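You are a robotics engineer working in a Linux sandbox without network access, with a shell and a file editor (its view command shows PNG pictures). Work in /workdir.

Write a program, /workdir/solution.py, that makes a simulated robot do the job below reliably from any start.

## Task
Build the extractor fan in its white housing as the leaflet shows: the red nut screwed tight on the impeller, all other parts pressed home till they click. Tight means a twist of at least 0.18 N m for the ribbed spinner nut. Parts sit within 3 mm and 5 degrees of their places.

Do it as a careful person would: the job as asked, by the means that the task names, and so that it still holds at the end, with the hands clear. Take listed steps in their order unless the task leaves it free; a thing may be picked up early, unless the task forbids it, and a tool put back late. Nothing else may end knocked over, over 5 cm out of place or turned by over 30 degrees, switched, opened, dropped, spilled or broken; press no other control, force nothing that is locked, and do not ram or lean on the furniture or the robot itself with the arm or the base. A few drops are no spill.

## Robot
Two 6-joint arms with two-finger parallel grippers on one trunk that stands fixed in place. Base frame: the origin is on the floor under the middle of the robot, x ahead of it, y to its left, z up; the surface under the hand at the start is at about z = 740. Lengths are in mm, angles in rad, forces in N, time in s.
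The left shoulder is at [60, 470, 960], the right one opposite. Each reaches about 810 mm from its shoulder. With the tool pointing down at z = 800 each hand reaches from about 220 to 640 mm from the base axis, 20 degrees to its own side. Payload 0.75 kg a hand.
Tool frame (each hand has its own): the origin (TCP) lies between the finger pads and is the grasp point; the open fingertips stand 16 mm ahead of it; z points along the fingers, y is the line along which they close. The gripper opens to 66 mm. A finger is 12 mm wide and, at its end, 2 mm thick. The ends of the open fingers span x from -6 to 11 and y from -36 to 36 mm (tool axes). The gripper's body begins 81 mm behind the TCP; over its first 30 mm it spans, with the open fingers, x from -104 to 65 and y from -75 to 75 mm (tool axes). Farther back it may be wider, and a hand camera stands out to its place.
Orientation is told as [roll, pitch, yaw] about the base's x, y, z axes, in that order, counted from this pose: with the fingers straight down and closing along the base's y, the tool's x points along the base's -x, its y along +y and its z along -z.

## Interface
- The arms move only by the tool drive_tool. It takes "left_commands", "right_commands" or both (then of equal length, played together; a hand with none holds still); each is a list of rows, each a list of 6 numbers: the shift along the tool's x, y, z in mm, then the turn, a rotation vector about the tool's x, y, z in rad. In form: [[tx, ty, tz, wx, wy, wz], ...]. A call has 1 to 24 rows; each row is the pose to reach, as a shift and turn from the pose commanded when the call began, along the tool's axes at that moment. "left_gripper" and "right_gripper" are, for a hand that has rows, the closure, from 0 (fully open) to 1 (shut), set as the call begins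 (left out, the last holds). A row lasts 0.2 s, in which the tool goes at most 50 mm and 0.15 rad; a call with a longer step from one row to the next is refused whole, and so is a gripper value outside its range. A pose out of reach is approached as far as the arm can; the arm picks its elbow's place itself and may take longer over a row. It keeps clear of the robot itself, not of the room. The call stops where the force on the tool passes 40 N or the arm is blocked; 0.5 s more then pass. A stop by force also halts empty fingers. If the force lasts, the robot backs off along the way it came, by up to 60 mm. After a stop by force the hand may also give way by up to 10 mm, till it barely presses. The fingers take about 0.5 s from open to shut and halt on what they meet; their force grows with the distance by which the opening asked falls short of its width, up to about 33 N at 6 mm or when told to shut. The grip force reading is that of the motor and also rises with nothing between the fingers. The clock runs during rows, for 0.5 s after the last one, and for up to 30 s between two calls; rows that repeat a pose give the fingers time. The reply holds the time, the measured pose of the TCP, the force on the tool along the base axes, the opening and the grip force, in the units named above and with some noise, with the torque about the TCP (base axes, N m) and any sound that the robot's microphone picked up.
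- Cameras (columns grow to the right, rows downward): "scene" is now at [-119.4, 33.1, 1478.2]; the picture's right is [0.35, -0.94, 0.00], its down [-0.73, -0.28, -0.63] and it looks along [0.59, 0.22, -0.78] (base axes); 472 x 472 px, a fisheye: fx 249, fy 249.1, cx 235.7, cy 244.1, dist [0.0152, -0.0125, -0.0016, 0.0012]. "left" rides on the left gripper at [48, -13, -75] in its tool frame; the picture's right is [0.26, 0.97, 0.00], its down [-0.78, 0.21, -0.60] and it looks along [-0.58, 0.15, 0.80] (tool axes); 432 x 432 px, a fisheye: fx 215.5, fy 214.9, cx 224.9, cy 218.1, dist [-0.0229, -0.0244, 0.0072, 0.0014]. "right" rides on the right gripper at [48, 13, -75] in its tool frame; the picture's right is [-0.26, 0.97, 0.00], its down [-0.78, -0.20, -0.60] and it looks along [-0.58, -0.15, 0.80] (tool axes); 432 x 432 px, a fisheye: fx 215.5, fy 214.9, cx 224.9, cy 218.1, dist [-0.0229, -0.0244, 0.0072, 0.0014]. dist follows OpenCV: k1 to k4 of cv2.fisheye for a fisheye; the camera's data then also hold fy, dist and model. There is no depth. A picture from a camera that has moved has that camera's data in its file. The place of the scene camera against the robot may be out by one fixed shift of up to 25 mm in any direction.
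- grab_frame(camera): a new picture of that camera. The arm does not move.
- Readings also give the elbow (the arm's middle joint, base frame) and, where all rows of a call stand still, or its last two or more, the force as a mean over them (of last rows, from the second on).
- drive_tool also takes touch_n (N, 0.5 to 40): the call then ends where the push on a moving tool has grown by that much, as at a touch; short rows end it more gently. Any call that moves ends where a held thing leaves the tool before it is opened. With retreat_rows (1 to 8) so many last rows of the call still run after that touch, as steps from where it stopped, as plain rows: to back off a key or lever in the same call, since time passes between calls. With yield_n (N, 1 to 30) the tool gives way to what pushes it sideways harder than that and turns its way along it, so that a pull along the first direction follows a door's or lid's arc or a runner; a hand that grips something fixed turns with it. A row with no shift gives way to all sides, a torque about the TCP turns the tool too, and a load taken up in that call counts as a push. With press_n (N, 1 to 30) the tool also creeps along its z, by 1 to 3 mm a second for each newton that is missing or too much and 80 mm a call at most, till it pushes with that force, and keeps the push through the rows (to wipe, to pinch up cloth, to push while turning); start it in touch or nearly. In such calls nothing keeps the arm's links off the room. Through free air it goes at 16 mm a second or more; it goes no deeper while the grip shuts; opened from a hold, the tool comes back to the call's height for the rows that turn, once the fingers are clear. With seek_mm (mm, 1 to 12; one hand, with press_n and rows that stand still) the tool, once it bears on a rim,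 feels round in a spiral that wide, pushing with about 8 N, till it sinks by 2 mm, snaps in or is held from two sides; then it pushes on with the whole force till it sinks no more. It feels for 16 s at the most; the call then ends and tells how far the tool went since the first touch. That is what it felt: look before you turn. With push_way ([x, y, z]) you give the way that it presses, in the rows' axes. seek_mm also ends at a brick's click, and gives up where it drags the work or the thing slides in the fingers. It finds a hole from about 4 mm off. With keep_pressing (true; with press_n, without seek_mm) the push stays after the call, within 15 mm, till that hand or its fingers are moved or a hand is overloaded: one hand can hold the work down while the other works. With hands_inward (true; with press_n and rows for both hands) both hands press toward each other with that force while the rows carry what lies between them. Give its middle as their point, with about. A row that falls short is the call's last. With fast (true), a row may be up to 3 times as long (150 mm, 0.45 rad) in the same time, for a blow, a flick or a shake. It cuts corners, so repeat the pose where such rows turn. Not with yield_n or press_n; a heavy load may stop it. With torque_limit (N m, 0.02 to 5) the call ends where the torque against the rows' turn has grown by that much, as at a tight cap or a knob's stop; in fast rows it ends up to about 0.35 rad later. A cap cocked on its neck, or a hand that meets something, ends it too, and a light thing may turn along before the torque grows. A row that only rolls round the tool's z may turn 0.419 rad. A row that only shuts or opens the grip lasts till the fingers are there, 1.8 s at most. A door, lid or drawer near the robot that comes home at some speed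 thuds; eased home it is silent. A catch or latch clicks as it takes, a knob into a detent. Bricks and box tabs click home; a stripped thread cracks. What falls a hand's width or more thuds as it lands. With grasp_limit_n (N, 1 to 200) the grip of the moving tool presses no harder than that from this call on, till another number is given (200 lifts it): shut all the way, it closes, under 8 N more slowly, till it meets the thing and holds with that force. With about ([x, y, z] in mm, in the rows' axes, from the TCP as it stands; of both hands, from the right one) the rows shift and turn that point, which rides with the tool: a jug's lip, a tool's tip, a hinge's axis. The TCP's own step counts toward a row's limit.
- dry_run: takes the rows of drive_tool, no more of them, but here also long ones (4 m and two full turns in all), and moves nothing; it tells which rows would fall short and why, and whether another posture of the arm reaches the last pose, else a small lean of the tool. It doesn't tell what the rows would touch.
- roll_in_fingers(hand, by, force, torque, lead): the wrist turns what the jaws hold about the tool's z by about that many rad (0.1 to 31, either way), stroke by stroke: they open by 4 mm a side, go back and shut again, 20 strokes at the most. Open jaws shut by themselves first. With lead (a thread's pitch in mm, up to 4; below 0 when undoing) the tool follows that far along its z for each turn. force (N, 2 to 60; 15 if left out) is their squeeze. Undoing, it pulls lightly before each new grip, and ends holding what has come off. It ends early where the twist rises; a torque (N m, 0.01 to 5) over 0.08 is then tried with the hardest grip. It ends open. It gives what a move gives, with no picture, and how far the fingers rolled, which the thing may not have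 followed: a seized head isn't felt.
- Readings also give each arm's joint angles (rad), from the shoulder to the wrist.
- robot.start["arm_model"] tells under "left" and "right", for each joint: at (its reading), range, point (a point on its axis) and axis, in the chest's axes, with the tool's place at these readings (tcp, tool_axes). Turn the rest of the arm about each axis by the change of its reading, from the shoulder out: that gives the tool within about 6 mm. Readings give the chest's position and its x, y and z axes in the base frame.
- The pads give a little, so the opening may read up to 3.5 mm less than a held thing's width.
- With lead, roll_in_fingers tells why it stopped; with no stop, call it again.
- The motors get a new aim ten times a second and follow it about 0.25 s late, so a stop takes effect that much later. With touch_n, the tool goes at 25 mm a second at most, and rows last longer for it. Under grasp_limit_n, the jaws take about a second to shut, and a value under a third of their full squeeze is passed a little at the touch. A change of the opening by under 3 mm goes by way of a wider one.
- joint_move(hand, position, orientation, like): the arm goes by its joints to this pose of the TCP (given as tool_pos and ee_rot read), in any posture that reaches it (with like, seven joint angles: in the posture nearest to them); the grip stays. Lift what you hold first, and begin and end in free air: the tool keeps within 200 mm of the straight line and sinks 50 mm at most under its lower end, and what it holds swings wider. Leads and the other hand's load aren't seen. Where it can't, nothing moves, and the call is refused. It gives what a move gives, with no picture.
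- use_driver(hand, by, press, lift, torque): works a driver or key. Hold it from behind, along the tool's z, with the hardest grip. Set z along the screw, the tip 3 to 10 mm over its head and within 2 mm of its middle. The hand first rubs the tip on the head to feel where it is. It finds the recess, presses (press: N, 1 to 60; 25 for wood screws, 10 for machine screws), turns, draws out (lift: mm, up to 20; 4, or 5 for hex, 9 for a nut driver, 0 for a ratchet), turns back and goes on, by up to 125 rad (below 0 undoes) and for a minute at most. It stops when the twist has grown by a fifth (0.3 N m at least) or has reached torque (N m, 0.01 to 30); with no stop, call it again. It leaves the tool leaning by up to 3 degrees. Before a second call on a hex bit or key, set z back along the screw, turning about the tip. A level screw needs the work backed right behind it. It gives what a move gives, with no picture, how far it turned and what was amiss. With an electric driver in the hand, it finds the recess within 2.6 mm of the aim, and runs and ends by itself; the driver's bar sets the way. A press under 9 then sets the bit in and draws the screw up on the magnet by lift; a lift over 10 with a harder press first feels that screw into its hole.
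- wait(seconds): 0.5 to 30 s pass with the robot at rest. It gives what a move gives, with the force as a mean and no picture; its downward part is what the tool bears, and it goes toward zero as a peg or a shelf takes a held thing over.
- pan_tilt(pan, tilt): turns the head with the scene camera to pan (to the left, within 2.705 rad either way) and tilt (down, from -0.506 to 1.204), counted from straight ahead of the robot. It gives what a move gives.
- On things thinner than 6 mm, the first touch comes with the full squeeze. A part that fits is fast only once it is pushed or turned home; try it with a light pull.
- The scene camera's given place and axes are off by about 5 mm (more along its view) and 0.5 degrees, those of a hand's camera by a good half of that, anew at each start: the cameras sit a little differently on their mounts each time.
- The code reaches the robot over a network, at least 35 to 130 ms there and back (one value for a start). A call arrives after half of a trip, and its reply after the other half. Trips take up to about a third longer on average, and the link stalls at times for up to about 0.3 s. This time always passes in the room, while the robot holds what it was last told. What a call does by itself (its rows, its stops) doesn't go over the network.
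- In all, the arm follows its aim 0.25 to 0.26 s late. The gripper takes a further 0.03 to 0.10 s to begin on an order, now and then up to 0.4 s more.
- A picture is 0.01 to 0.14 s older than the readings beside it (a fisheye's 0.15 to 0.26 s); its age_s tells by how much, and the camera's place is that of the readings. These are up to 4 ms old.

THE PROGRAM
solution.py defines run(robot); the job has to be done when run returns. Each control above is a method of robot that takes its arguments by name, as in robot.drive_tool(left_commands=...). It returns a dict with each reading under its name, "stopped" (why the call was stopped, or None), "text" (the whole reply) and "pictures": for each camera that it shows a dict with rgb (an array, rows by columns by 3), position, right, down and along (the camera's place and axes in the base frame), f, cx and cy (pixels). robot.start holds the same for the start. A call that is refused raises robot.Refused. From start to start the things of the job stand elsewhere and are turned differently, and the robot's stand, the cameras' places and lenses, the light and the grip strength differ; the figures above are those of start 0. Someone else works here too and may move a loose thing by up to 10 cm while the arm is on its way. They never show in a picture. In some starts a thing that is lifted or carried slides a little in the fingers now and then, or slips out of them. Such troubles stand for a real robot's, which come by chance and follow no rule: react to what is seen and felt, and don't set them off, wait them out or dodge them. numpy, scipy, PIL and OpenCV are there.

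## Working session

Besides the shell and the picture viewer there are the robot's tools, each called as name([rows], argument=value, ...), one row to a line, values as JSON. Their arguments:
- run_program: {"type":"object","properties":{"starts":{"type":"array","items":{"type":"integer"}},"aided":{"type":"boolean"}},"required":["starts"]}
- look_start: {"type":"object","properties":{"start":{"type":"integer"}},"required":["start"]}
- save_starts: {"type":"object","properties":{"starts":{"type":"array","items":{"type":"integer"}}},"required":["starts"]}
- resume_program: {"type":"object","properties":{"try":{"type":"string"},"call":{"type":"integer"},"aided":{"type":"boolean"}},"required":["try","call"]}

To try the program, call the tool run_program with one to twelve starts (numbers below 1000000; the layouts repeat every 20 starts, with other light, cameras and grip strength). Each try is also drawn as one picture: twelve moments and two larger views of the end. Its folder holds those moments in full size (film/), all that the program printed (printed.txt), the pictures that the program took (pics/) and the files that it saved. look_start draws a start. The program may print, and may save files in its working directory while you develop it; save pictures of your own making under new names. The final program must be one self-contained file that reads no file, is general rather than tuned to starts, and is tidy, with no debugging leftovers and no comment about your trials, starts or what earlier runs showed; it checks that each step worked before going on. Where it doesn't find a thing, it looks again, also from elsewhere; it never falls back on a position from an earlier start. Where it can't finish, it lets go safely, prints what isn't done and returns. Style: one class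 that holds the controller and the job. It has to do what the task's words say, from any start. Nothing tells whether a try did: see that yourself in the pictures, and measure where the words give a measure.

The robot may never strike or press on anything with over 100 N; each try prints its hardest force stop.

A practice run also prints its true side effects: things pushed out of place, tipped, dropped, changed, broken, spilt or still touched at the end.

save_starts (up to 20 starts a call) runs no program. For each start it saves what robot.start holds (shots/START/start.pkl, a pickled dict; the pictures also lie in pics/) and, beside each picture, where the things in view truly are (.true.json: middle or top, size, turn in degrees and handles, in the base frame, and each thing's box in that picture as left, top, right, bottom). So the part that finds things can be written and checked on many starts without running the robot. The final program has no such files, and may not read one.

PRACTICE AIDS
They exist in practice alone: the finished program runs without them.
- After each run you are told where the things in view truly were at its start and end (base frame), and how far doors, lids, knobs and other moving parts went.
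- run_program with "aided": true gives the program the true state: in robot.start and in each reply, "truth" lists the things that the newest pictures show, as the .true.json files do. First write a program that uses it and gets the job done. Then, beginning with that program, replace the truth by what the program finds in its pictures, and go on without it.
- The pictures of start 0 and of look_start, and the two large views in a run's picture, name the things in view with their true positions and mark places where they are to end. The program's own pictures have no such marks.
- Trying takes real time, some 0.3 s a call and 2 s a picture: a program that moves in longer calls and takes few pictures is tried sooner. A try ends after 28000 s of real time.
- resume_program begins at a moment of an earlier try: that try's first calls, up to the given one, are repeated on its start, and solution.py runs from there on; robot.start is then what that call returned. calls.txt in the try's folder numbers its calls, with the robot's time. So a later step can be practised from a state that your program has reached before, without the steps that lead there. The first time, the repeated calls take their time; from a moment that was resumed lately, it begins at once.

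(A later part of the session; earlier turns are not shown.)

```bash
cd /workdir && cat src/e_seeing.py
```

```text
    # ------------------------------------------------------------ seeing and calibrating

    def look(self, hand):
        """A picture from a hand at rest, with the camera's true pose and both hands as things that hide others."""
        arm = self.arms[hand]
        self.call('wait', seconds=.5)
        picture = make_picture(self.call('grab_frame', camera=hand)['pictures'][hand])
        picture.hand, picture.q = hand, arm.q.copy()
        picture.pose = self.tool(hand) @ arm.mount
        picture.blockers = [(body, T, 1.5) for body, T in self.hand_bodies(hand)[:2] + self.hand_bodies(OTHER[hand])]
        self.note('picture', picture)
        return picture

    def viewpoint(self, hand, target, distance, axes, below=0.):
        """The tool pose with these axes whose camera sees `target` from that far, `below` degrees under its axis."""
        camera = pose(axes) @ self.arms[hand].mount
        sight = rotation(np.radians(below) * axes[:, 1]) @ camera[:3, 2]
        return pose(axes, target - distance * sight - camera[:3, 3])

    def drawn_in(self, hand, goal):
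        """A pose, shifted toward the shoulder as far as the arm needs it."""
        poses = [shift(*way * unit(SHOULDER[hand] - goal[:3, 3])[:2]) @ goal for way in range(0, 200, 5)]
        return next((T for T in poses if self.reachable(hand, T)), goal)

    def sight_housing(self, picture, rough):
        """Fits the housing in a picture and keeps the camera's pose against it for the calibration."""
        T, loose = self.housing, np.array([30, 30, 30, .2, .2, .2])
        if rough:
            edges, pixels = slide_into_place(picture, HOUSING, T, 44, (-.1, -.05, 0, .05, .1), (.92, 1, 1.08))
            if pixels is None:
                return False
            T = pose_from_pixels(picture, edges.points, pixels, T, np.array([3, 3, 3, .006, .006, .006]))
        found = fit([picture], HOUSING, T, loose, (10, 7, 5, 3, 2, 2) if rough else (6, 4, 2.5, 2))
        self.note('housing', picture.hand, found.share, found.count)
        if found.share < .45 or found.count < 80:
            return False
        noise = np.linalg.inv(found.information + np.diag(loose ** -2)) + np.diag([.2] * 3 + [.001] * 3) ** 2
        self.sightings.append(Record(hand=picture.hand, q=picture.q, seen=inverse(picture.pose) @ found.pose,
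                                     whiten=np.linalg.cholesky(np.linalg.inv(noise)).T))
        return True

    def calibrate(self):
        """Fits joint offsets, camera mounts and the housing's pose to all sightings."""
        spread = np.r_[30, 30, 4, .05, np.tile([.03, .02, .04, .08, .08, .08, 2, 2, 2, .006, .006, .006], 2)]
        sagged = [self.true_angles(s.hand, s.q, 0.) for s in self.sightings]

        def unpack(x):
            housing = pose(rot_z(x[3]), x[:3] + [575, 0, TABLE + PLATE])
            return housing, {hand: (x[at:at + 6], MOUNT[hand] @ from_twist(x[at + 6:at + 12]))
                             for hand, at in zip(HANDS, (4, 16))}

        def errors(x):
            housing, arms = unpack(x)
            return np.array([s.whiten @ to_twist(inverse(forward(s.hand, q + arms[s.hand][0]) @ arms[s.hand][1] @ s.seen)
                                                 @ housing) for s, q in zip(self.sightings, sagged)])

        x, trust = np.zeros(len(spread)), np.ones(len(self.sightings))
        for turn in range(6):
            error = errors(x)
            slope = np.stack([(errors(x + nudge) - error) * 1e3 for nudge in np.diag(spread) * 1e-3], -1)
            if turn > 1:
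                trust = 1 / np.sqrt(1 + norm(error) ** 2 / 25)
            slope = (slope * trust[:, None, None]).reshape(-1, len(x))
            pull = slope.T @ (error * trust[:, None]).ravel() + x / spread
            x = x - spread * np.linalg.solve(slope.T @ slope + np.eye(len(x)), pull)
        self.housing, arms = unpack(x)
        for hand, arm in self.arms.items():
            arm.offset, arm.mount = arms[hand]
        self.note('calibrated', x[:4], np.degrees(x[4:10]), x[10:13], np.degrees(x[16:22]), x[22:25], norm(error))

    def learn_arms(self):
        """Looks at the housing from many sides with each hand, and calibrates on that."""
        views = ((40, 20, 0, 300), (5, 15, 10, 260), (40, 25, 0, 190), (75, 20, -10, 230), (40, 5, -25, 220),
                 (10, 30, 0, 170), (45, 35, 20, 210), (70, 10, 15, 190), (35, 10, 0, 170))
        for hand in HANDS:
            self.reset_aim(hand)
            self.rest(hand)
        for hand in HANDS:
            side = SIDE[hand]
            for number, (heading, lean, sway, distance) in enumerate(views):
                goal = self.viewpoint(hand, self.housing[:3, 3], distance, leaning(-side * heading, lean, side * sway))
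                goal[2, 3] = max(goal[2, 3], TABLE + PLATE + 70)
                self.follow(hand, self.way(hand, self.tool(hand), self.drawn_in(hand, goal), 35.))
                if self.sight_housing(self.look(hand), rough=number < 5):
                    self.calibrate()
            self.rest(hand)
            if sum(sighting.hand == hand for sighting in self.sightings) < 5:
                raise Setback(f'the {hand} camera did not find the housing')

    # ------------------------------------------------------------ finding things

    def model(self, name):
        return stand_model(self.stock) if name == 'stand' else MODELS[name]

    def hiders(self, ignore=()):
        """What may hide a part from a camera."""
        return [(body, T, 1.) for name, T in self.places.items() if name not in ignore
                for body in MODELS[name].bodies or [MODELS[name].hull]]

    def spot(self, pictures, name, places):
        """Searches these places on the table for a thing; notes where it stands, if the pictures leave no doubt."""
        model = self.model(name)
        for picture in pictures:
            if picture.classes is None:
                picture.blockers = picture.blockers + [(HOUSING.hull, self.housing, 3.)]
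                picture.classes = colour_classes(picture, TABLE)
        for T in self.places.values():
            places = places[norm(places[:, :2] - T[:2, 3]) > 25]
        yaws = np.arange(-6, 6) * np.pi / 12 if model.period == np.pi else [0]
        for score, T in search(pictures, model, places, yaws):
            fits = [self.refine(pictures, name, T @ start, (8, 6, 4, 2.5, 1.5), rise=1.) for start in model.starts]
            found = max(fits, key=lambda option: option.count * option.share)
            self.note('spot', name, score, found.share, found.count, found.pose)
            if score > .12 and any(convincing(name, self.refine([picture], name, found.pose)) for picture in pictures):
                self.places[name] = found.pose
                return True
        return False

    def refine(self, pictures, name, T, reaches=(5, 3, 2, 1.5), rise=2.):
        """Fits a part that stands on the table."""
        model = self.model(name)
        spread = np.array([6, 6, rise, 1e-6, 1e-6, .3 if model.period else 1e-6])
        prior = pose(T[:3, :3], np.r_[T[:2, 3], TABLE])
        return fit(pictures, model, T, spread, reaches, self.hiders([name]), prior)

    def survey(self, hand, names):
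        """Looks over one side of the table from above, each time from other places."""
        side, pictures = SIDE[hand], []
        inward, turn = ((0, 0), (120, -15), (60, 15))[self.arms[hand].surveys % 3]
        self.arms[hand].surveys += 1
        for y, z, heading, lean in ((375, 980, 10, -10), (225, 980, 10, -10), (300, 1020, 40, 10), (375, 1020, 70, 10)):
            goal = pose(leaning(-side * (heading + turn), lean), [500 - inward, side * (y - inward), z])
            self.go(hand, self.drawn_in(hand, goal), OPENING)
            pictures.append(self.look(hand))
        for name in names:
            self.spot(pictures, name, grid(np.arange(240, 880, 4.), np.arange(-100, 580, 4.) * side, TABLE))

    def look_around(self, name):
        """Looks from above for a thing about where it was last seen. Tells whether it was found."""
        place, pictures = self.places.pop(name)[:3, 3], []
        hand = min(HANDS, key=lambda option: norm(place - SHOULDER[option]) + 1e3 * bool(self.arms[option].part))
        around = np.arange(-135, 136, 3.)
        for turn in (-15, 20):
            axes = leaning(bearing(hand, place) + turn, 5)
            self.go(hand, self.drawn_in(hand, self.viewpoint(hand, place, 300 if name == 'cover' else 240, axes, 16)),
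                    OPENING)
            pictures.append(self.look(hand))
        return self.spot(pictures, name, grid(place[0] + around, place[1] + around, TABLE))

    def locate(self, name):
        """Finds a loose thing: near where it was, or else anywhere on the table."""
        if name in self.places and self.look_around(name):
            return
        for hand in HANDS[::1 if name in ('motor', 'impeller', 'stand') else -1]:
            self.survey(hand, [name])
            if name in self.places:
                return
        raise Setback(f'the {name} was not found')

    def align(self, picture, blockers):
        """Corrects a picture's camera pose by what it shows of the housing, or of the cover on it."""
        model = MODELS['cover'] if 'cover' in self.seated else HOUSING
        found = fit([picture], model, self.housing, np.array([1, 1, 1, .004, .004, .004]), (5, 3, 2, 1.5), blockers)
        self.note('align', picture.hand, found.share, found.count, to_twist(inverse(self.housing) @ found.pose) * [1, 1, 1, 57, 57, 57])
        if found.count > 40:
            picture.pose = self.housing @ inverse(found.pose) @ picture.pose

    def watch(self, hand, target, busy):
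        """Brings a hand to where its camera sees `target`, clear of the other hand at the poses `busy`."""
        worker = self.arms[OTHER[hand]]
        others = [(body, T) for T in busy for body in finger_bodies(OPENING) + HAND_BODIES] + self.obstacles()
        others += [(MODELS[worker.part].hull, T @ worker.held) for T in busy if worker.part]
        views = product((170, 200, 230, 270), np.roll((60, 75, 45, 90, 30), -2 * self.setbacks), (37, 45, 30, 20))
        for distance, heading, lean in views:
            goal = self.viewpoint(hand, target, distance, leaning(-SIDE[hand] * heading, lean), 12)
            if self.reachable(hand, goal) and self.room(goal, OPENING, others) > 22:
                self.note('watch', hand, distance, heading, lean)
                self.go(hand, goal, OPENING, first=False)
                return self.bear(hand)
        self.rest(hand)

    def measure(self, name, T, cameras, spread, others=()):
        """Fits a part near pose T, or one of the `others`, in new pictures, as seen against the housing; or None."""
        model = MODELS[name]
        pictures = [self.look(camera) for camera in cameras]
        hiders = self.hiders([name, 'cover'])
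        for picture in pictures:
            self.align(picture, [(model.hull, T, 2.)] + hiders)
        if 'cover' in self.seated:
            hiders += [(tooth, self.housing, 0.) for tooth in MODELS['cover'].teeth]
        spread = np.array(spread) * [1, 1, 1, 1, 1, model.period > 0]
        fits = [fit(pictures, model, guess, spread, (8, 5, 3, 2, 1.5), hiders) for guess in (T, *others)]
        found = max(fits, key=lambda option: option.count * option.share * (1.2 if option is fits[0] else 1))
        self.note('measure', name, found.share, found.count, to_twist(inverse(T) @ found.pose) * [1, 1, 1, 57, 57, 57],
                  inverse(self.housing) @ found.pose, [int(f.count * f.share) for f in fits])
        return found.pose if convincing(name, found) else None

    def measure_held(self, hand, cameras=HANDS):
        """Finds how a part sits in the fingers, in which it may have slid or turned."""
        arm = self.arms[hand]
        self.bear(hand)
        tool = self.tool(hand)
        slat = arm.part in SLATS
        slides = [shift(z=z) @ tool @ pose(rot_y(angle), TIP - rot_y(angle) @ TIP) @ arm.held @ shift(y=y)
                  for z, angle, y in product((0, -5), (0, -.11, .11), (0, -9, 9) if slat else (0,))][1:]
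        spread = [1, 4, 3, .06, .003, .006] if slat else [4, 4, 4, .06, .06, .06]
        found = self.measure(arm.part, tool @ arm.held, cameras, spread, slides)
        if found is not None:
            arm.held = inverse(self.tool(hand)) @ found
        return found is not None
```

```bash
cd /workdir && cat src/f_handling.py
```

```text
    # ------------------------------------------------------------ picking up and putting down

    def plan_grip(self, hand, name, fitting):
        """The best grip on a part where it stands, and with `fitting` one that serves at its seat too; or None."""
        job, place = JOBS[name], self.places[name]
        obstacles, toward = self.obstacles([name]), bearing(hand, place[:3, 3])
        square = MODELS[name].period == np.pi
        sides, leans = [(0, job.across)], job.leans
        if not fitting:
            leans += tuple(lean for lean in (35, 50, 28, 56, 20, 62) if lean not in leans)
            sides += [(90, np.ptp(MODELS[name].hull.corners[:, 0]))] * (name in ('timer', 'switch'))
        if square:
            headings = [(toward + wrap(np.degrees(yaw_of(place)) + side - toward, 180) + turn, side, across, abs(turn))
                        for side, across in sides for turn in range(-27, 28, 3) if abs(turn) < 7 or not fitting]
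        else:
            headings = [(toward + turn, 0, job.across, abs(turn) / 25) for turn in range(-90, 91, 10)]
        options = []
        for (heading, side, across, cost), (rank, lean), spare in product(headings, enumerate(leans), (34, 18)):
            facing = pose(rot_z(np.radians(heading)), place[:3, 3])
            goal = pose(leaning(heading, lean), apply(facing, job.corner) - leaning(heading, lean) @ TIP)
            if self.reachable(hand, goal):
                grip = Record(goal=goal, across=across, width=min(across + spare, OPENING),
                              held=inverse(goal) @ (facing @ pose(rot_z(np.radians(side))) if square else place))
                room = self.room(goal, grip.width, obstacles)
                if room > 0:
                    options.append((cost + side / 4 + rank - spare / 10 - 4 * min(room, 9), grip))
        return next((grip for _, grip in sorted(options, key=lambda option: option[0])
                     if not fitting or self.seat_for(hand, name, grip.held) is not None), None)

    def pose_for(self, hand, name, held, place, ignore=()):
        """A held part's pose at a place, turned so that the arm reaches it best and has room there; or None."""
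        heading = heading_of(pose(held[:3, :3].T))
        askew = heading * (MODELS[name].period == np.pi)
        for turn in sorted(range(72, -73, -12), key=lambda option: abs(wrap(option - askew, 180))):
            T = pose(rot_z(np.radians(bearing(hand, place) + turn - heading)), place)
            if self.suits(hand, name, T @ inverse(held), ignore):
                return T

    def suits(self, hand, name, tool, ignore=()):
        """Whether the hand reaches this pose easily and can let go of the part there."""
        obstacles = self.obstacles([name, 'motor', 'impeller', *ignore])
        return (self.reachable(hand, tool, bend=.3) and self.reachable(hand, shift(z=30) @ tool)
                and self.room(tool, min(JOBS[name].across + JOBS[name].play, OPENING), obstacles) > 1)

    def seat_for(self, hand, name, held):
        """A held part's pose in the fan, or None if the hand can't put it there with this grip."""
        seat = self.housing @ shift(*JOBS[name].seat)
        if MODELS[name].period != np.pi:
            return self.pose_for(hand, name, held, seat[:3, 3], ['housing'] * (JOBS[name].seat[2] < 0))
        if self.suits(hand, name, seat @ inverse(held)):
            return seat

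    def close_in(self, hand, name, goal, width, heights):
        """Takes the hand down by stages to a grip on a loose thing, with an eye on that.

        Gives the grip as corrected on the way, or None if the thing is not where it was thought to be.
        """
        planned, pictures = self.places[name], []
        self.go(hand, shift(z=heights[0]) @ goal, OPENING)
        for height in heights[1:]:
            pictures.append(self.look(hand))
            found = self.refine(pictures, name, self.places[name], (8, 5, 3, 2, 1.5)[len(pictures) > 1:]).pose
            newest = self.refine(pictures[-1:], name, found)
            self.note('near', name, newest.share, newest.count, norm((newest.pose - found)[:3, 3]), found)
            shaded = name == 'stand' and len(pictures) > 1
            if not convincing(name, newest, .5 if shaded else 1) or norm((newest.pose - found)[:3, 3]) > 4:
                self.lift(hand, 70 - height)
                return self.locate(name)
            self.places[name] = found
            change = found @ inverse(planned) if MODELS[name].period == np.pi else shift(*(found - planned)[:3, 3])
            if norm((change @ goal - goal)[:3, 3]) > 12 or abs(yaw_of(change)) > .1:
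                self.lift(hand, 70 - height)
                return None
            if height:
                self.move(hand, shift(z=height) @ change @ goal, width=width)
        self.settle(hand, change @ goal, across=1., along=1., turn=.017)
        return change @ goal

    def pick(self, name, hand, fitting):
        """Grips a part where it stands. Tells whether it is in the fingers."""
        arm, grip = self.arms[hand], self.plan_grip(hand, name, fitting)
        goal = self.close_in(hand, name, grip.goal, grip.width, (70, 30, 6, 0))
        if goal is None:
            return False
        self.bear(hand, width=grip.across + 10, rest=0)
        self.set_jaws(hand, 0, 3, grasp_limit_n=200)
        self.note('gripped', name, arm.width)
        if not -5 < arm.width - grip.across < (1 if fitting else 14):
            self.set_jaws(hand, grip.width)
            self.lift(hand, 60)
            self.locate(name)
            return False
        place = self.places.pop(name)
        arm.part, arm.gripped = name, arm.width
        arm.held = inverse(self.tool(hand)) @ (goal @ grip.held if MODELS[name].period == np.pi else place)
        arm.held[1, 3] = grip.held[1, 3]
        return True

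    def taker(self, name):
        """The hand that can take a part where it stands, and whether with a grip that serves at its seat; or None."""
        hand = JOBS[name].hand
        return next(((helper, fitting) for helper, fitting in ((hand, True), (hand, False), (OTHER[hand], False))
                     if name in self.places and self.plan_grip(helper, name, fitting)), None)

    def make_room(self, name):
        """Sets aside a loose part that keeps the hands from this one."""
        for other in [part for part in JOBS if part in self.places and part not in self.seated + [name]]:
            place = self.places.pop(other)
            helps = self.taker(name)
            self.places[other] = place
            taker = helps and self.taker(other)
            if taker and self.pick(other, *taker):
                return self.put_down(taker[0])

    def fetch(self, name):
        """Takes a part in the hand that fits it, by way of a handier place if need be. Gives its seat."""
        arm = self.arms[JOBS[name].hand]
        for _ in range(8):
            seat = self.seat_for(JOBS[name].hand, name, arm.held) if arm.part == name else None
            if seat is not None:
                return seat
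            for hand in HANDS:
                if self.arms[hand].part:
                    self.put_down(hand)
            if not self.taker(name):
                self.locate(name)
            taker = self.taker(name)
            if not taker:
                self.make_room(name)
            elif self.pick(name, *taker) and not taker[1]:
                self.put_down(taker[0])
        raise Setback(f'the {name} could not be picked up')

    def release(self, hand):
        """Lets go of the held part where it is, and lifts the hand off it.

        A tipped slat is wedged in its slots and would pry the cover up if the hand's weight came off it first.
        """
        arm = self.arms[hand]
        self.bear(hand, 2.5 * (arm.part in SLATS))
        name, arm.part = arm.part, None
        self.places[name] = self.tool(hand) @ arm.held
        self.set_jaws(hand, min(arm.gripped + JOBS[name].play, OPENING))
        self.lift(hand, 35)

    def put_down(self, hand):
        """Stands the held part on a free spot that both hands reach."""
        arm = self.arms[hand]
        size = norm(MODELS[arm.part].hull.corners[:, :2]).max()
        spots = grid((350, 380, 410), np.array([0, 40, -40, 80, -80, 140, 280]) * SIDE[hand], TABLE)
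        places = (self.pose_for(hand, arm.part, arm.held, spot) for spot in spots
                  if min(distance(body, T, spot[None] + [0, 0, 10]) for body, T in self.obstacles()) > size + 40)
        place = next((place for place in places if place is not None), None)
        if place is None:
            raise Setback(f'there is no room to put the {arm.part} down')
        self.go(hand, shift(z=25) @ place @ inverse(arm.held), speed=25)
        self.approach(hand, place, 5, within=2.)
        self.lower(hand, place, -4, 2., step=2.)
        name = arm.part
        self.release(hand)
        self.places[name] = place

    # ------------------------------------------------------------ putting in

    def offset(self, hand, seat):
        """How far the held part is shifted and turned from its seat."""
        return to_twist(inverse(seat) @ self.tool(hand) @ self.arms[hand].held)

    def step_to(self, hand, part, force=None):
        """One short move that takes the held part to a pose, bearing down with `force` if that is given."""
        arm = self.arms[hand]
        return self.follow(hand, [self.motor_angles(hand, part @ inverse(arm.held), arm.q)], force=force)

    def approach(self, hand, seat, height, within=.7, turn=.012):
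        """Brings the held part down, or up, to `height` above its seat, and lines it up there."""
        arm = self.arms[hand]
        if self.offset(hand, seat)[2] > height + 9:
            self.move(hand, shift(z=height + 6) @ seat @ inverse(arm.held), speed=10)
        self.step_to(hand, shift(z=height + .4 * max(self.offset(hand, seat)[2] - height, 0)) @ seat)
        return self.settle(hand, shift(z=height) @ seat @ inverse(arm.held), within, turn=turn, point=arm.held[:3, 3])

    def lower(self, hand, seat, until, limit, force=0., step=3.):
        """Lowers the held part toward its seat till it is at height `until`, snaps in, or bears `limit` N."""
        height, catches = self.offset(hand, seat)[2], self.catches
        for _ in range(40):
            if height < until or self.catches > catches:
                break
            moved = self.step_to(hand, shift(z=height - (step if force < 6 else 1)) @ seat, force)
            before, height = height, self.offset(hand, seat)[2]
            self.note('lower', force, self.offset(hand, seat) * [1, 1, 1, 57, 57, 57], self.arms[hand].width)
            if not moved:
                break
            if before - height < .3 * step:
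                if force >= limit:
                    break
                force = min(force + max(2.5, force / 4), limit)
            elif before - height > .8 * step:
                force = max(force - 2.5, 0)
        return height

    def swung(self, hand, T, way):
        """Pose T after the arm's waist has swung it so many mm to the left."""
        return turned(T, rot_z(way / norm((T[:3, 3] - SHOULDER[hand])[:2])), SHOULDER[hand])

    def sweep(self, hand, seat, start, until, pull=21):
        """Draws the held part, bearing lightly, from `start` mm beside its seat across it, till it sinks or has passed.

        Only the waist turns for this: it is the softest joint, so the part stays where its seat catches it.
        """
        catches, aside = self.catches, self.swung(hand, seat, np.sign(start))[:3, 3] - seat[:3, 3]
        for way in np.sign(start) * np.arange(0, -pull - 1, -3):
            place = (self.tool(hand) @ self.arms[hand].held - seat)[:3, 3]
            self.note('sweep', way, place)
            if place[2] < until or place @ aside < -3 or self.catches > catches:
                break
            self.step_to(hand, shift(z=place[2] - 2) @ self.swung(hand, seat, way), 2.5)

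    def present(self, hand, seat):
        """Holds the part over its seat, where both cameras measure it."""
        arm = self.arms[hand]
        height = JOBS[arm.part].hover
        hover = shift(z=height) @ seat @ inverse(arm.held)
        self.go(hand, hover, speed=25)
        self.watch(OTHER[hand], apply(seat, [0, 0, height]), [shift(z=z) @ hover for z in (-height, 0, 20, 40)])
        self.settle(hand, hover, across=2, along=3, turn=.03, tries=3)
        if not self.measure_held(hand):
            raise Setback(f'the {arm.part} was not seen in the fingers')

    def insert(self, hand, seat):
        """Feels the held part past the rim of its seat and pushes it home."""
        name = self.arms[hand].part
        job, outward = JOBS[name], unit((seat[:3, 3] - SHOULDER[hand]) * [1, 1, 0])
        entered = job.rim - 5
        for out, aside in ((0, 0), (0, 2), (1.3, 2), (-1.3, 2), (0, -2), (2.4, 2), (-2.4, 2)):
            aim, catches = shift(*out * outward) @ seat, self.catches
            self.approach(hand, self.swung(hand, aim, aside), job.rim + 3)
            self.lower(hand, self.swung(hand, aim, aside), entered, 2.5, step=2.5)
            if aside and self.catches <= catches:
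                self.sweep(hand, aim, aside, entered)
            if self.catches <= catches:
                self.lower(hand, aim, entered, min(job.limit, 8), 2.5)
            if self.catches <= catches and self.offset(hand, seat)[2] < job.rim - 1:
                self.lower(hand, aim, -6, job.limit, 2.5)
            if self.offset(hand, seat)[2] < (3.5 if name == 'impeller' else entered + (3 if self.catches > catches else 1)):
                return
        self.lift(hand, job.hover - self.offset(hand, seat)[2], 6)
        raise Setback(f'the {name} did not go into its seat')

    def press(self, name, limit, drag=0):
        """Presses on a seated part with the shut fingers till something snaps in, after drawing it `drag` mm left.

        A narrow top is pressed with the sloping side of the fingertips, which needs less exact an aim.
        """
        job = JOBS[name]
        hand, narrow = 'right' if name in SLATS else job.hand, job.across < 10
        point = apply(self.places[name], job.button)
        axes = leaning(bearing(hand, point), 55) if narrow else leaning(bearing(hand, point) + 20 * SIDE[hand], 42)
        point += narrow * (4 * unit(axes[:, 2] * [1, 1, 0]) - [0, 0, 1])
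        goal, seat = pose(axes, point - axes @ TIP), pose(None, point)
        self.go(hand, shift(z=25) @ goal, 0)
        self.arms[hand].held = inverse(goal) @ seat
        self.approach(hand, seat, 11 if drag else 5, within=1.)
        self.lower(hand, seat, -6, limit)
        for way in steps(0, drag, 3) if drag else ():
            self.step_to(hand, shift(y=way, z=self.offset(hand, seat)[2] - 1) @ seat, limit)
        self.bear(hand)
        self.lift(hand, 25)

    def press_hub(self, limit):
        """Presses the motor home by the impeller's hub, since a push on the nut does not work its catch."""
        hand, seat = JOBS['nut'].hand, shift(z=-1.5) @ self.housing
        axes = leaning(bearing(hand, seat[:3, 3]), 46)
        goal = pose(axes, seat[:3, 3] - axes @ TIP)
        self.go(hand, shift(z=45) @ goal, 40)
        self.arms[hand].held = inverse(goal) @ seat
        self.approach(hand, seat, 5, within=1.)
        self.bear(hand, 0., width=0, grasp_limit_n=2)
        self.lower(hand, seat, -6, limit, step=2.)
        self.bear(hand, width=40)
        self.lift(hand, 45)

    def press_home(self, name):
        """Presses a part, and any that may have come loose meanwhile, till all catches have been heard to take."""
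        wanted = sum(part not in ('impeller', 'nut') for part in self.seated)
        if 'cover' in self.seated:
            suspects = [name] + ['cover'] * (name != 'cover') + [part for part in SLATS if part in self.done][::-1]
        else:
            suspects = [part for part in self.seated[::-1] if part not in ('impeller', 'nut')]
        for limit, part in product((10., 16.), suspects):
            if self.catches < wanted and part == 'motor' and 'impeller' in self.seated:
                self.press_hub(limit)
            elif self.catches < wanted:
                self.press(part, limit)
        if self.catches < wanted:
            raise Setback(f'the {name} did not click home')
        self.catches = wanted
```

```bash
cd /workdir && cat src/g_job.py src/h_slats.py src/i_build.py dev/hooks.py dev/e14.py dev/ed.py
```

```text
    # ------------------------------------------------------------ the nut

    def nut_grip(self, hand, turn):
        """The tool pose around the nut on the shaft, `turn` degrees off the arm's own direction."""
        axis = apply(self.places['nut'], [0, 0, 2])
        axes = leaning(bearing(hand, axis) + turn, 48)
        return pose(axes, axis + 4 * unit(axes[:, 2] * [1, 1, 0]) - axes @ TIP)

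    def nut_turn(self, hand):
        """By how many degrees the hand is turned off the arm's own direction to the nut."""
        return heading_of(self.tool(hand)) - bearing(hand, self.housing[:3, 3])

    def swing(self, hand, poses, **options):
        """Takes the hand through a row of true poses."""
        path = [self.arms[hand].q]
        for T in poses:
            path.append(self.motor_angles(hand, T, path[-1]))
        return self.follow(hand, path[1:], **options)

    def watch_nut(self, hand):
        """Brings the other hand to where it sees the nut and is out of the way of the strokes."""
        self.watch(OTHER[hand], self.places['nut'][:3, 3],
                   [shift(z=z) @ self.nut_grip(hand, turn) for turn in (-42, -20, 0, 38) for z in (0, 25)])

    def surround_nut(self, hand, turn):
        """Brings the open jaws to both sides of the nut on the shaft. Tells whether they are there."""
        goal = self.nut_grip(hand, turn)
        if norm(apply(self.tool(hand), TIP) - apply(goal, TIP)) > 14 or self.arms[hand].width < 30:
            self.go(hand, shift(z=25) @ goal, 40)
            self.move(hand, goal, 8)
        else:
            self.swing(hand, [self.nut_grip(hand, angle) for angle in steps(self.nut_turn(hand), turn, 8.5)])
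        return self.settle(hand, goal, 2., 2., .04, tries=5)

    def turn_nut(self, hand, firm):
        """Grips the nut, turns it on as far as the arm reaches and lets go. Tells whether it withstood the full twist.

        The hand bears down meanwhile, for a slight pull to the side is enough to unseat the motor.
        """
        arm, tight = self.arms[hand], False
        self.bear(hand, 1., width=0, grasp_limit_n=7.5)
        if abs((self.tool(hand) - self.nut_grip(hand, 0)) @ np.r_[TIP, 1])[2] < 3.5:
            if firm:
                self.set_jaws(hand, 0, 2, grasp_limit_n=200)
                self.bear(hand, 4.)
            start, axis = self.tool(hand), self.housing[:3, 3]
            angles = steps(0, (-30 if firm else -38) - self.nut_turn(hand), 3.5 if firm else 5.5)
            self.swing(hand, [turned(start, rot_z(np.radians(angle)), axis) for angle in angles],
                       **(dict(force=4., torque_limit=TIGHT) if firm else dict(force=2.)))
            tight = 'torque' in self.stop and arm.width > 21
        self.note('stroke', firm, tight, arm.width, apply(self.tool(hand), TIP) - self.places['nut'][:3, 3], self.catches, _nut(self) if firm else '')
        if self.stop:
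            self.bear(hand, 1.)
        self.set_jaws(hand, 35, 1)
        if arm.unsure:
            self.reset_aim(hand)
        return tight

    def stroke(self, hand, firm=False):
        """One stroke, after pressing the motor home again if need be. Tells whether the nut withstood the full twist."""
        self.press_home('nut')
        return self.surround_nut(hand, 30 if firm else 38) and self.turn_nut(hand, firm)

    def start_nut(self, hand, seat):
        """Stands the held nut on the shaft, with a grip so light that it finds its own way, and starts the thread."""
        self.set_jaws(hand, 0, 3, grasp_limit_n=1.5)
        self.measure_held(hand)
        self.approach(hand, seat, 13, .5)
        for _ in range(2):
            self.lower(hand, seat, 6.5, 0, step=1.5)
        self.arms[hand].part, self.places['nut'] = None, shift(z=7.5) @ seat
        self.watch_nut(hand)
        self.turn_nut(hand, firm=False)

    def nut_height(self, hand):
        """Measures how far the nut on the shaft still stands off the impeller."""
        seat, last = self.housing @ shift(*JOBS['nut'].seat), self.places['nut']
        for _ in range(2):
            found = self.measure('nut', last, HANDS, [1.5, 1.5, 3, .02, .02, 0], [shift(z=-3) @ last])
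            if found is not None and norm((found - seat)[:2, 3]) < 3.5:
                self.places['nut'] = shift(z=max((found - seat)[2, 3], 0)) @ seat
                return (found - seat)[2, 3]
            self.lift(hand, 20)
        self.seated.remove('nut')
        raise Setback('the nut is not on the shaft')

    def tighten_nut(self, hand):
        """Runs the nut down the shaft with light strokes, then pulls it tight with firm ones."""
        if self.setbacks:
            self.watch_nut(hand)
            self.surround_nut(hand, 0)
        before, height = np.inf, self.nut_height(hand)
        while height > 1.3:
            if height > before - .15:
                raise Setback('the nut does not run down the shaft')
            for _ in range(int(np.clip((height - .7) / STROKE, 4, 10))):
                self.stroke(hand)
                self.places['nut'] = shift(z=-.9 * STROKE) @ self.places['nut']
            before, height = height, self.nut_height(hand)
        self.note('checkpoint', 'nutdown')
        self.places['nut'] = self.housing @ shift(*JOBS['nut'].seat)
        for _ in range(int(max(height, 0) / STROKE) + 1):
            self.stroke(hand)
        stops = 0
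        for _ in range(14):
            if stops < 2 and not self.cracked:
                stops += self.stroke(hand, firm=True)
        tight = stops == 2 and not self.cracked and self.nut_height(hand) < 1.5
        self.lift(hand, 35)
        if not tight:
            raise Setback('the nut is not tight')

    # ------------------------------------------------------------ the slats

    def least_sway(self, hand, slat, held, elbow):
        """By how many degrees a held slat has to tip about its length for the hand to reach this place; or None."""
        for sway in sorted(range(-20, 21, 2), key=abs):
            tool = tipped(slat, sway, 0, 10) @ inverse(held)
            if all(self.reachable(hand, shift(z=z) @ tool, elbow=elbow) for z in (0, 25)):
                return sway

    def plan_slat(self, hand, name):
        """The grip on the next slat in the stand that needs the least tipping there and in the cover; or None."""
        job, options = JOBS[name], []
        notch = self.places['stand'] @ shift(NOTCHES[self.stock[0]], 0, 10)
        for lean, along, start in product(job.leans, (0, 15, 30, 49), turns(2, 2 * np.pi)):
            axes = leaning(-90, lean)
            held = inverse(pose(axes, job.corner + [0, along, 0] - axes @ TIP))
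            sways = [self.least_sway(hand, notch @ start, held, .45),
                     self.least_sway(hand, self.housing @ shift(*job.seat), held, .55)]
            goal = tipped(notch @ start, sways[0] or 0, 0, 14) @ inverse(held)
            if None not in sways and self.room(goal, 22, self.obstacles(['stand'])) > 12:
                turn = abs(wrap(heading_of(goal) + 90, 360))
                options.append((abs(sways[0]) + abs(sways[1]) + along / 12 + abs(lean - 42) / 20 + turn / 90,
                                Record(goal=goal, held=held, square=not sways[0])))
        return min(options, key=lambda option: option[0])[1] if options else None

    def fetch_slat(self, name):
        """Draws the next slat out of the stand. Gives its seat, tipped as far as the arm's reach demands."""
        hand = JOBS[name].hand
        arm = self.arms[hand]
        for _ in range(6):
            if arm.part:
                seat = self.housing @ shift(*JOBS[name].seat)
                sway = self.least_sway(hand, seat, arm.held, .55)
                return tipped(seat, 20 if sway is None else sway, 0)
            grip = 'stand' in self.places and self.plan_slat(hand, name)
            if not grip:
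                self.locate('stand')
            elif self.close_in(hand, 'stand', grip.goal, 22, (80, 30, 6, 0)) is not None:
                self.bear(hand, rest=0)
                self.set_jaws(hand, 0 if grip.square else 3.5, 4, grasp_limit_n=200)
                self.note('gripped', name, arm.width, self.tool(hand))
                self.lift(hand, 30, 8)
                self.set_jaws(hand, 0, 2)
                if 2 < arm.width < 6:
                    self.stock = self.stock[1:]
                    arm.part, arm.gripped, arm.held = name, arm.width, grip.held
                else:
                    self.set_jaws(hand, 22)
        raise Setback(f'the {name} could not be picked up')

    def slat_ends(self, name, seat, cameras):
        """How high a slat's left and right ends stand over their places, or None if it isn't seen at its slots."""
        guesses = [shift(y=(left - right) / 8, z=(left + right) / 2) @ tipped(seat, 0, (left - right) / 2.1)
                   for left, right in product((2, 6, 10, 14), repeat=2)]
        found = self.measure(name, guesses[0], cameras, [.6, 1.5, 2, .04, .003, .003], guesses[1:])
        return None if found is None else apply(inverse(seat) @ found, [[0, 60, 0], [0, -60, 0]])[:, 2]

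    def insert_slat(self, hand, seat):
        """Dips the held slat's far end into its slot, and slides it on till the near end drops in too."""
        name = self.arms[hand].part
        job = JOBS[name]
        for out in (0, 0, 1.3, -1.3):
            aim = shift(x=out) @ seat
            dipped = tipped(aim, 0, 2.5)
            self.present(hand, seat)
            self.approach(hand, self.swung(hand, dipped, 2.5), job.rim + 6)
            self.lower(hand, self.swung(hand, dipped, 2.5), 5, 2.5, step=2.5)
            self.sweep(hand, dipped, 2.5, 5, pull=12)
            self.lower(hand, aim, 4, job.limit, 2.5)
            self.bear(hand, 2.5)
            ends = self.slat_ends(name, seat, [OTHER[hand]])
            self.note('ends', ends, self.offset(hand, seat)[2])
            if self.offset(hand, seat)[2] < 5 if ends is None else ends.max() < job.rim - 3:
                return
            self.lift(hand, 22, 5)
        raise Setback(f'the {name} did not go into its slots')

    def fit_slat(self, name):
        """Takes a slat from the stand to its slots, and sees to it that both of its ends are down in them."""
        job = JOBS[name]
        seat = self.housing @ shift(*job.seat)
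        if name in self.places:
            self.rest(job.hand)
            self.watch(OTHER[job.hand], seat[:3, 3], [])
        else:
            self.insert_slat(job.hand, self.fetch_slat(name))
            self.release(job.hand)
        ends = self.slat_ends(name, seat, HANDS)
        self.note('ends', ends)
        if ends is None:
            raise Setback(f'the {name} is not in its slots')
        self.places[name] = seat
        if ends.max() > job.rim - 3:
            self.press(name, 4., drag=9 * np.sign(ends[1] - ends[0]))
            raise Setback(f'the {name} caught on the rim of a slot')

    # ------------------------------------------------------------ the job

    def fit_part(self, name):
        """Puts one part in and makes it fast, going on from wherever an earlier attempt left off."""
        hand = JOBS[name].hand
        if name not in self.seated:
            if name in SLATS:
                self.fit_slat(name)
            else:
                seat = self.fetch(name)
                self.present(hand, seat)
                if name == 'nut':
                    self.start_nut(hand, seat)
                else:
                    self.insert(hand, seat)
                    self.release(hand)
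                    self.places[name] = self.housing @ shift(*JOBS[name].seat)
            self.seated.append(name)
            self.note('checkpoint', name.split()[0] + 'in')
        if name == 'nut':
            self.tighten_nut(hand)
        self.press_home(name)

    def fit_all(self):
        """Fits the parts in the leaflet's order, each with a few attempts."""
        for name in JOBS:
            self.setbacks = 0
            while name not in self.done:
                try:
                    self.fit_part(name)
                    self.done.append(name)
                    self.note('RESULT', name, self.catches)
                    self.note('checkpoint', name.split()[0])
                except (Setback, self.robot.Refused) as reason:
                    self.note('Setback', reason)
                    self.setbacks += 1
                    if self.setbacks > 4:
                        raise
                    print(f'Trying again: {reason}.')

    def withdraw(self):
        """Sets down whatever is still held and takes both hands clear of the work."""
        for hand, arm in self.arms.items():
            with suppress(Setback, self.robot.Refused):
                if arm.part:
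                    self.put_down(hand)
            with suppress(Setback, self.robot.Refused):
                self.rest(hand)

    def build(self):
        try:
            self.learn_arms()
            self.survey('right', ('cover', 'nut', 'capacitor', 'timer', 'switch'))
            self.rest('right')
            self.survey('left', ('stand', 'impeller', 'motor'))
            self.note('checkpoint', 'survey')
            self.fit_all()
            print('The fan is built.')
        except (Setback, self.robot.Refused) as reason:
            print(f'Stopped: {reason}. Not done:', ', '.join(name for name in JOBS if name not in self.done))
        self.withdraw()

import sys as _sys, pickle as _pickle, traceback as _tb, time as _time, base64 as _b64
np.set_printoptions(precision=2,suppress=True,linewidth=220,legacy='1.25')
_LOG=open('log.txt','w'); _PICS=[]
def _fmt(a):
    if isinstance(a,np.ndarray) and a.shape==(4,4): return 'T'+str(np.round(np.r_[a[:3,3],np.degrees(to_twist(a)[3:])],1))
    if isinstance(a,(float,np.floating)): return '%.2f'%a
    return str(a).replace('\n','')
def _state(b): return {k:v for k,v in vars(b).items() if k not in('robot','reply')}
def _note(self,*a):
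    if a[0]=='picture':
        p=a[1]; p.index=len(_PICS); _PICS.append(p); p.tools={h:self.tool(h) for h in HANDS}; p.places=dict(self.places); p.held={h:(x.part,x.held) for h,x in self.arms.items()}; a=('picture',p.index,p.hand)
    if a[0]=='checkpoint':
        self.call('wait',seconds=.5); _pickle.dump((self.robot.n,_state(self)),open('ck_%s.pkl'%a[1],'wb'))
    _LOG.write('%.1f c%d '%(self.reply['time'],getattr(self.robot,'n',0))+' '.join(_fmt(x) for x in a)+'\n'); _LOG.flush()
FanBuilder.note=_note
class _Count:
    def __init__(s,r): s._r=r; s.n=0; s.start=r.start; s.Refused=r.Refused; s.replies=[]; s.last=r.start
    def __getattr__(s,k):
        f=getattr(s._r,k)
        def g(**kw):
            r=f(**kw); s.n+=1
            s.replies.append((k,kw,{a:b for a,b in r.items() if a!='pictures'}))
            if k=='drive_tool':
                for h in HANDS:
                    if h+'_commands' not in kw and norm(np.array(r[h+'_tool_pos'])-s.last[h+'_tool_pos'])>4: _LOG.write('   c%d !! BUMP %s %s\n'%(s.n,h,np.array(r[h+'_tool_pos'])-s.last[h+'_tool_pos']))
            if 'left_tool_pos' in r: s.last=r
            extra=[l for l in r['text'].split('\n') if not any(l.startswith(w) for w in ('left','right','time','chest','head','taken','stops so','waited'))]
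            if extra: _LOG.write('   c%d !! %s\n'%(s.n,' | '.join(extra)[:300]))
            if k=='grab_frame' and r.get('truth'):
                T=r['truth']['things'] if isinstance(r['truth'],dict) else r['truth']
                now={(t['name'],*t['centre'],t['yaw'],t['tilt']) for t in T}; new=now-getattr(_Count,'seen',set()); _Count.seen=now|getattr(_Count,'seen',set())
                if new and s.n>8: _LOG.write('   truth '+'; '.join('%s %d %d %d y%d t%d'%((t[0].replace('fan ','').replace(' module','').replace('ribbed spinner ','').replace('grille ',''),)+t[1:]) for t in sorted(new))+'\n')
            return r
        return g
def _dump(b):
    pics=[{k:(v.astype(np.uint8) if k=='rgb' else None if k=='classes' else v) for k,v in vars(p).items() if not k.startswith('_')} for p in _PICS]
    _pickle.dump(dict(pics=pics,replies=b.robot.replies,state=_state(b)),open('dump.pkl','wb'))
def run(robot):
    b=FanBuilder(_Count(robot))
    if _RESUME:
        _Count.seen={(t['name'],*t['centre'],t['yaw'],t['tilt']) for t in robot.start.get('truth') or []}
        b.robot.n,st=_pickle.loads(_b64.b64decode(_RESUME)); st.pop("sounds",0); b.__dict__.update(st); b.take_reading(robot.start)
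    try: experiment(b)
    except Exception: _LOG.write(' '.join('%s:%d'%(f.name,f.lineno) for f in _tb.extract_tb(_sys.exc_info()[2]))+' Error '+repr(_sys.exc_info()[1])+'\n'); print(_tb.format_exc()[-120:])
    _LOG.flush(); _dump(b)
def _nut(b,h='right'):
    T={t['name']:t for t in b.robot.grab_frame(camera=h).get('truth') or []}
    g=lambda n:T[n]['yaw'] if n in T else float('nan')
    n,m,i=g('ribbed spinner nut'),g('fan motor'),g('fan impeller')
    return 'n%.0f m%.0f i%.0f D%.0f z%s'%(n,m,i,(n-m+180)%360-180,T.get('ribbed spinner nut',{}).get('foot_top_z',[0])[0])
def experiment(b):
    if not _RESUME: return b.build()
    try: b.fit_all()
    except Setback as e: print('Stopped',e)
    b.withdraw()
def sub(p,old,new):
    s=open(p).read(); assert old in s,(p,old); open(p,'w').write(s.replace(old,new,1))
def cut(p,a,b,new):
    s=open(p).read(); i=s.index(a); j=s.index(b,i) if b else len(s); open(p,'w').write(s[:i]+new+s[j:])
A,B,C,D,E,F,G,H,I=['/workdir/src/'+n+'.py' for n in 'a_geometry b_vision c_models d_control e_seeing f_handling g_job h_slats i_build'.split()]
```

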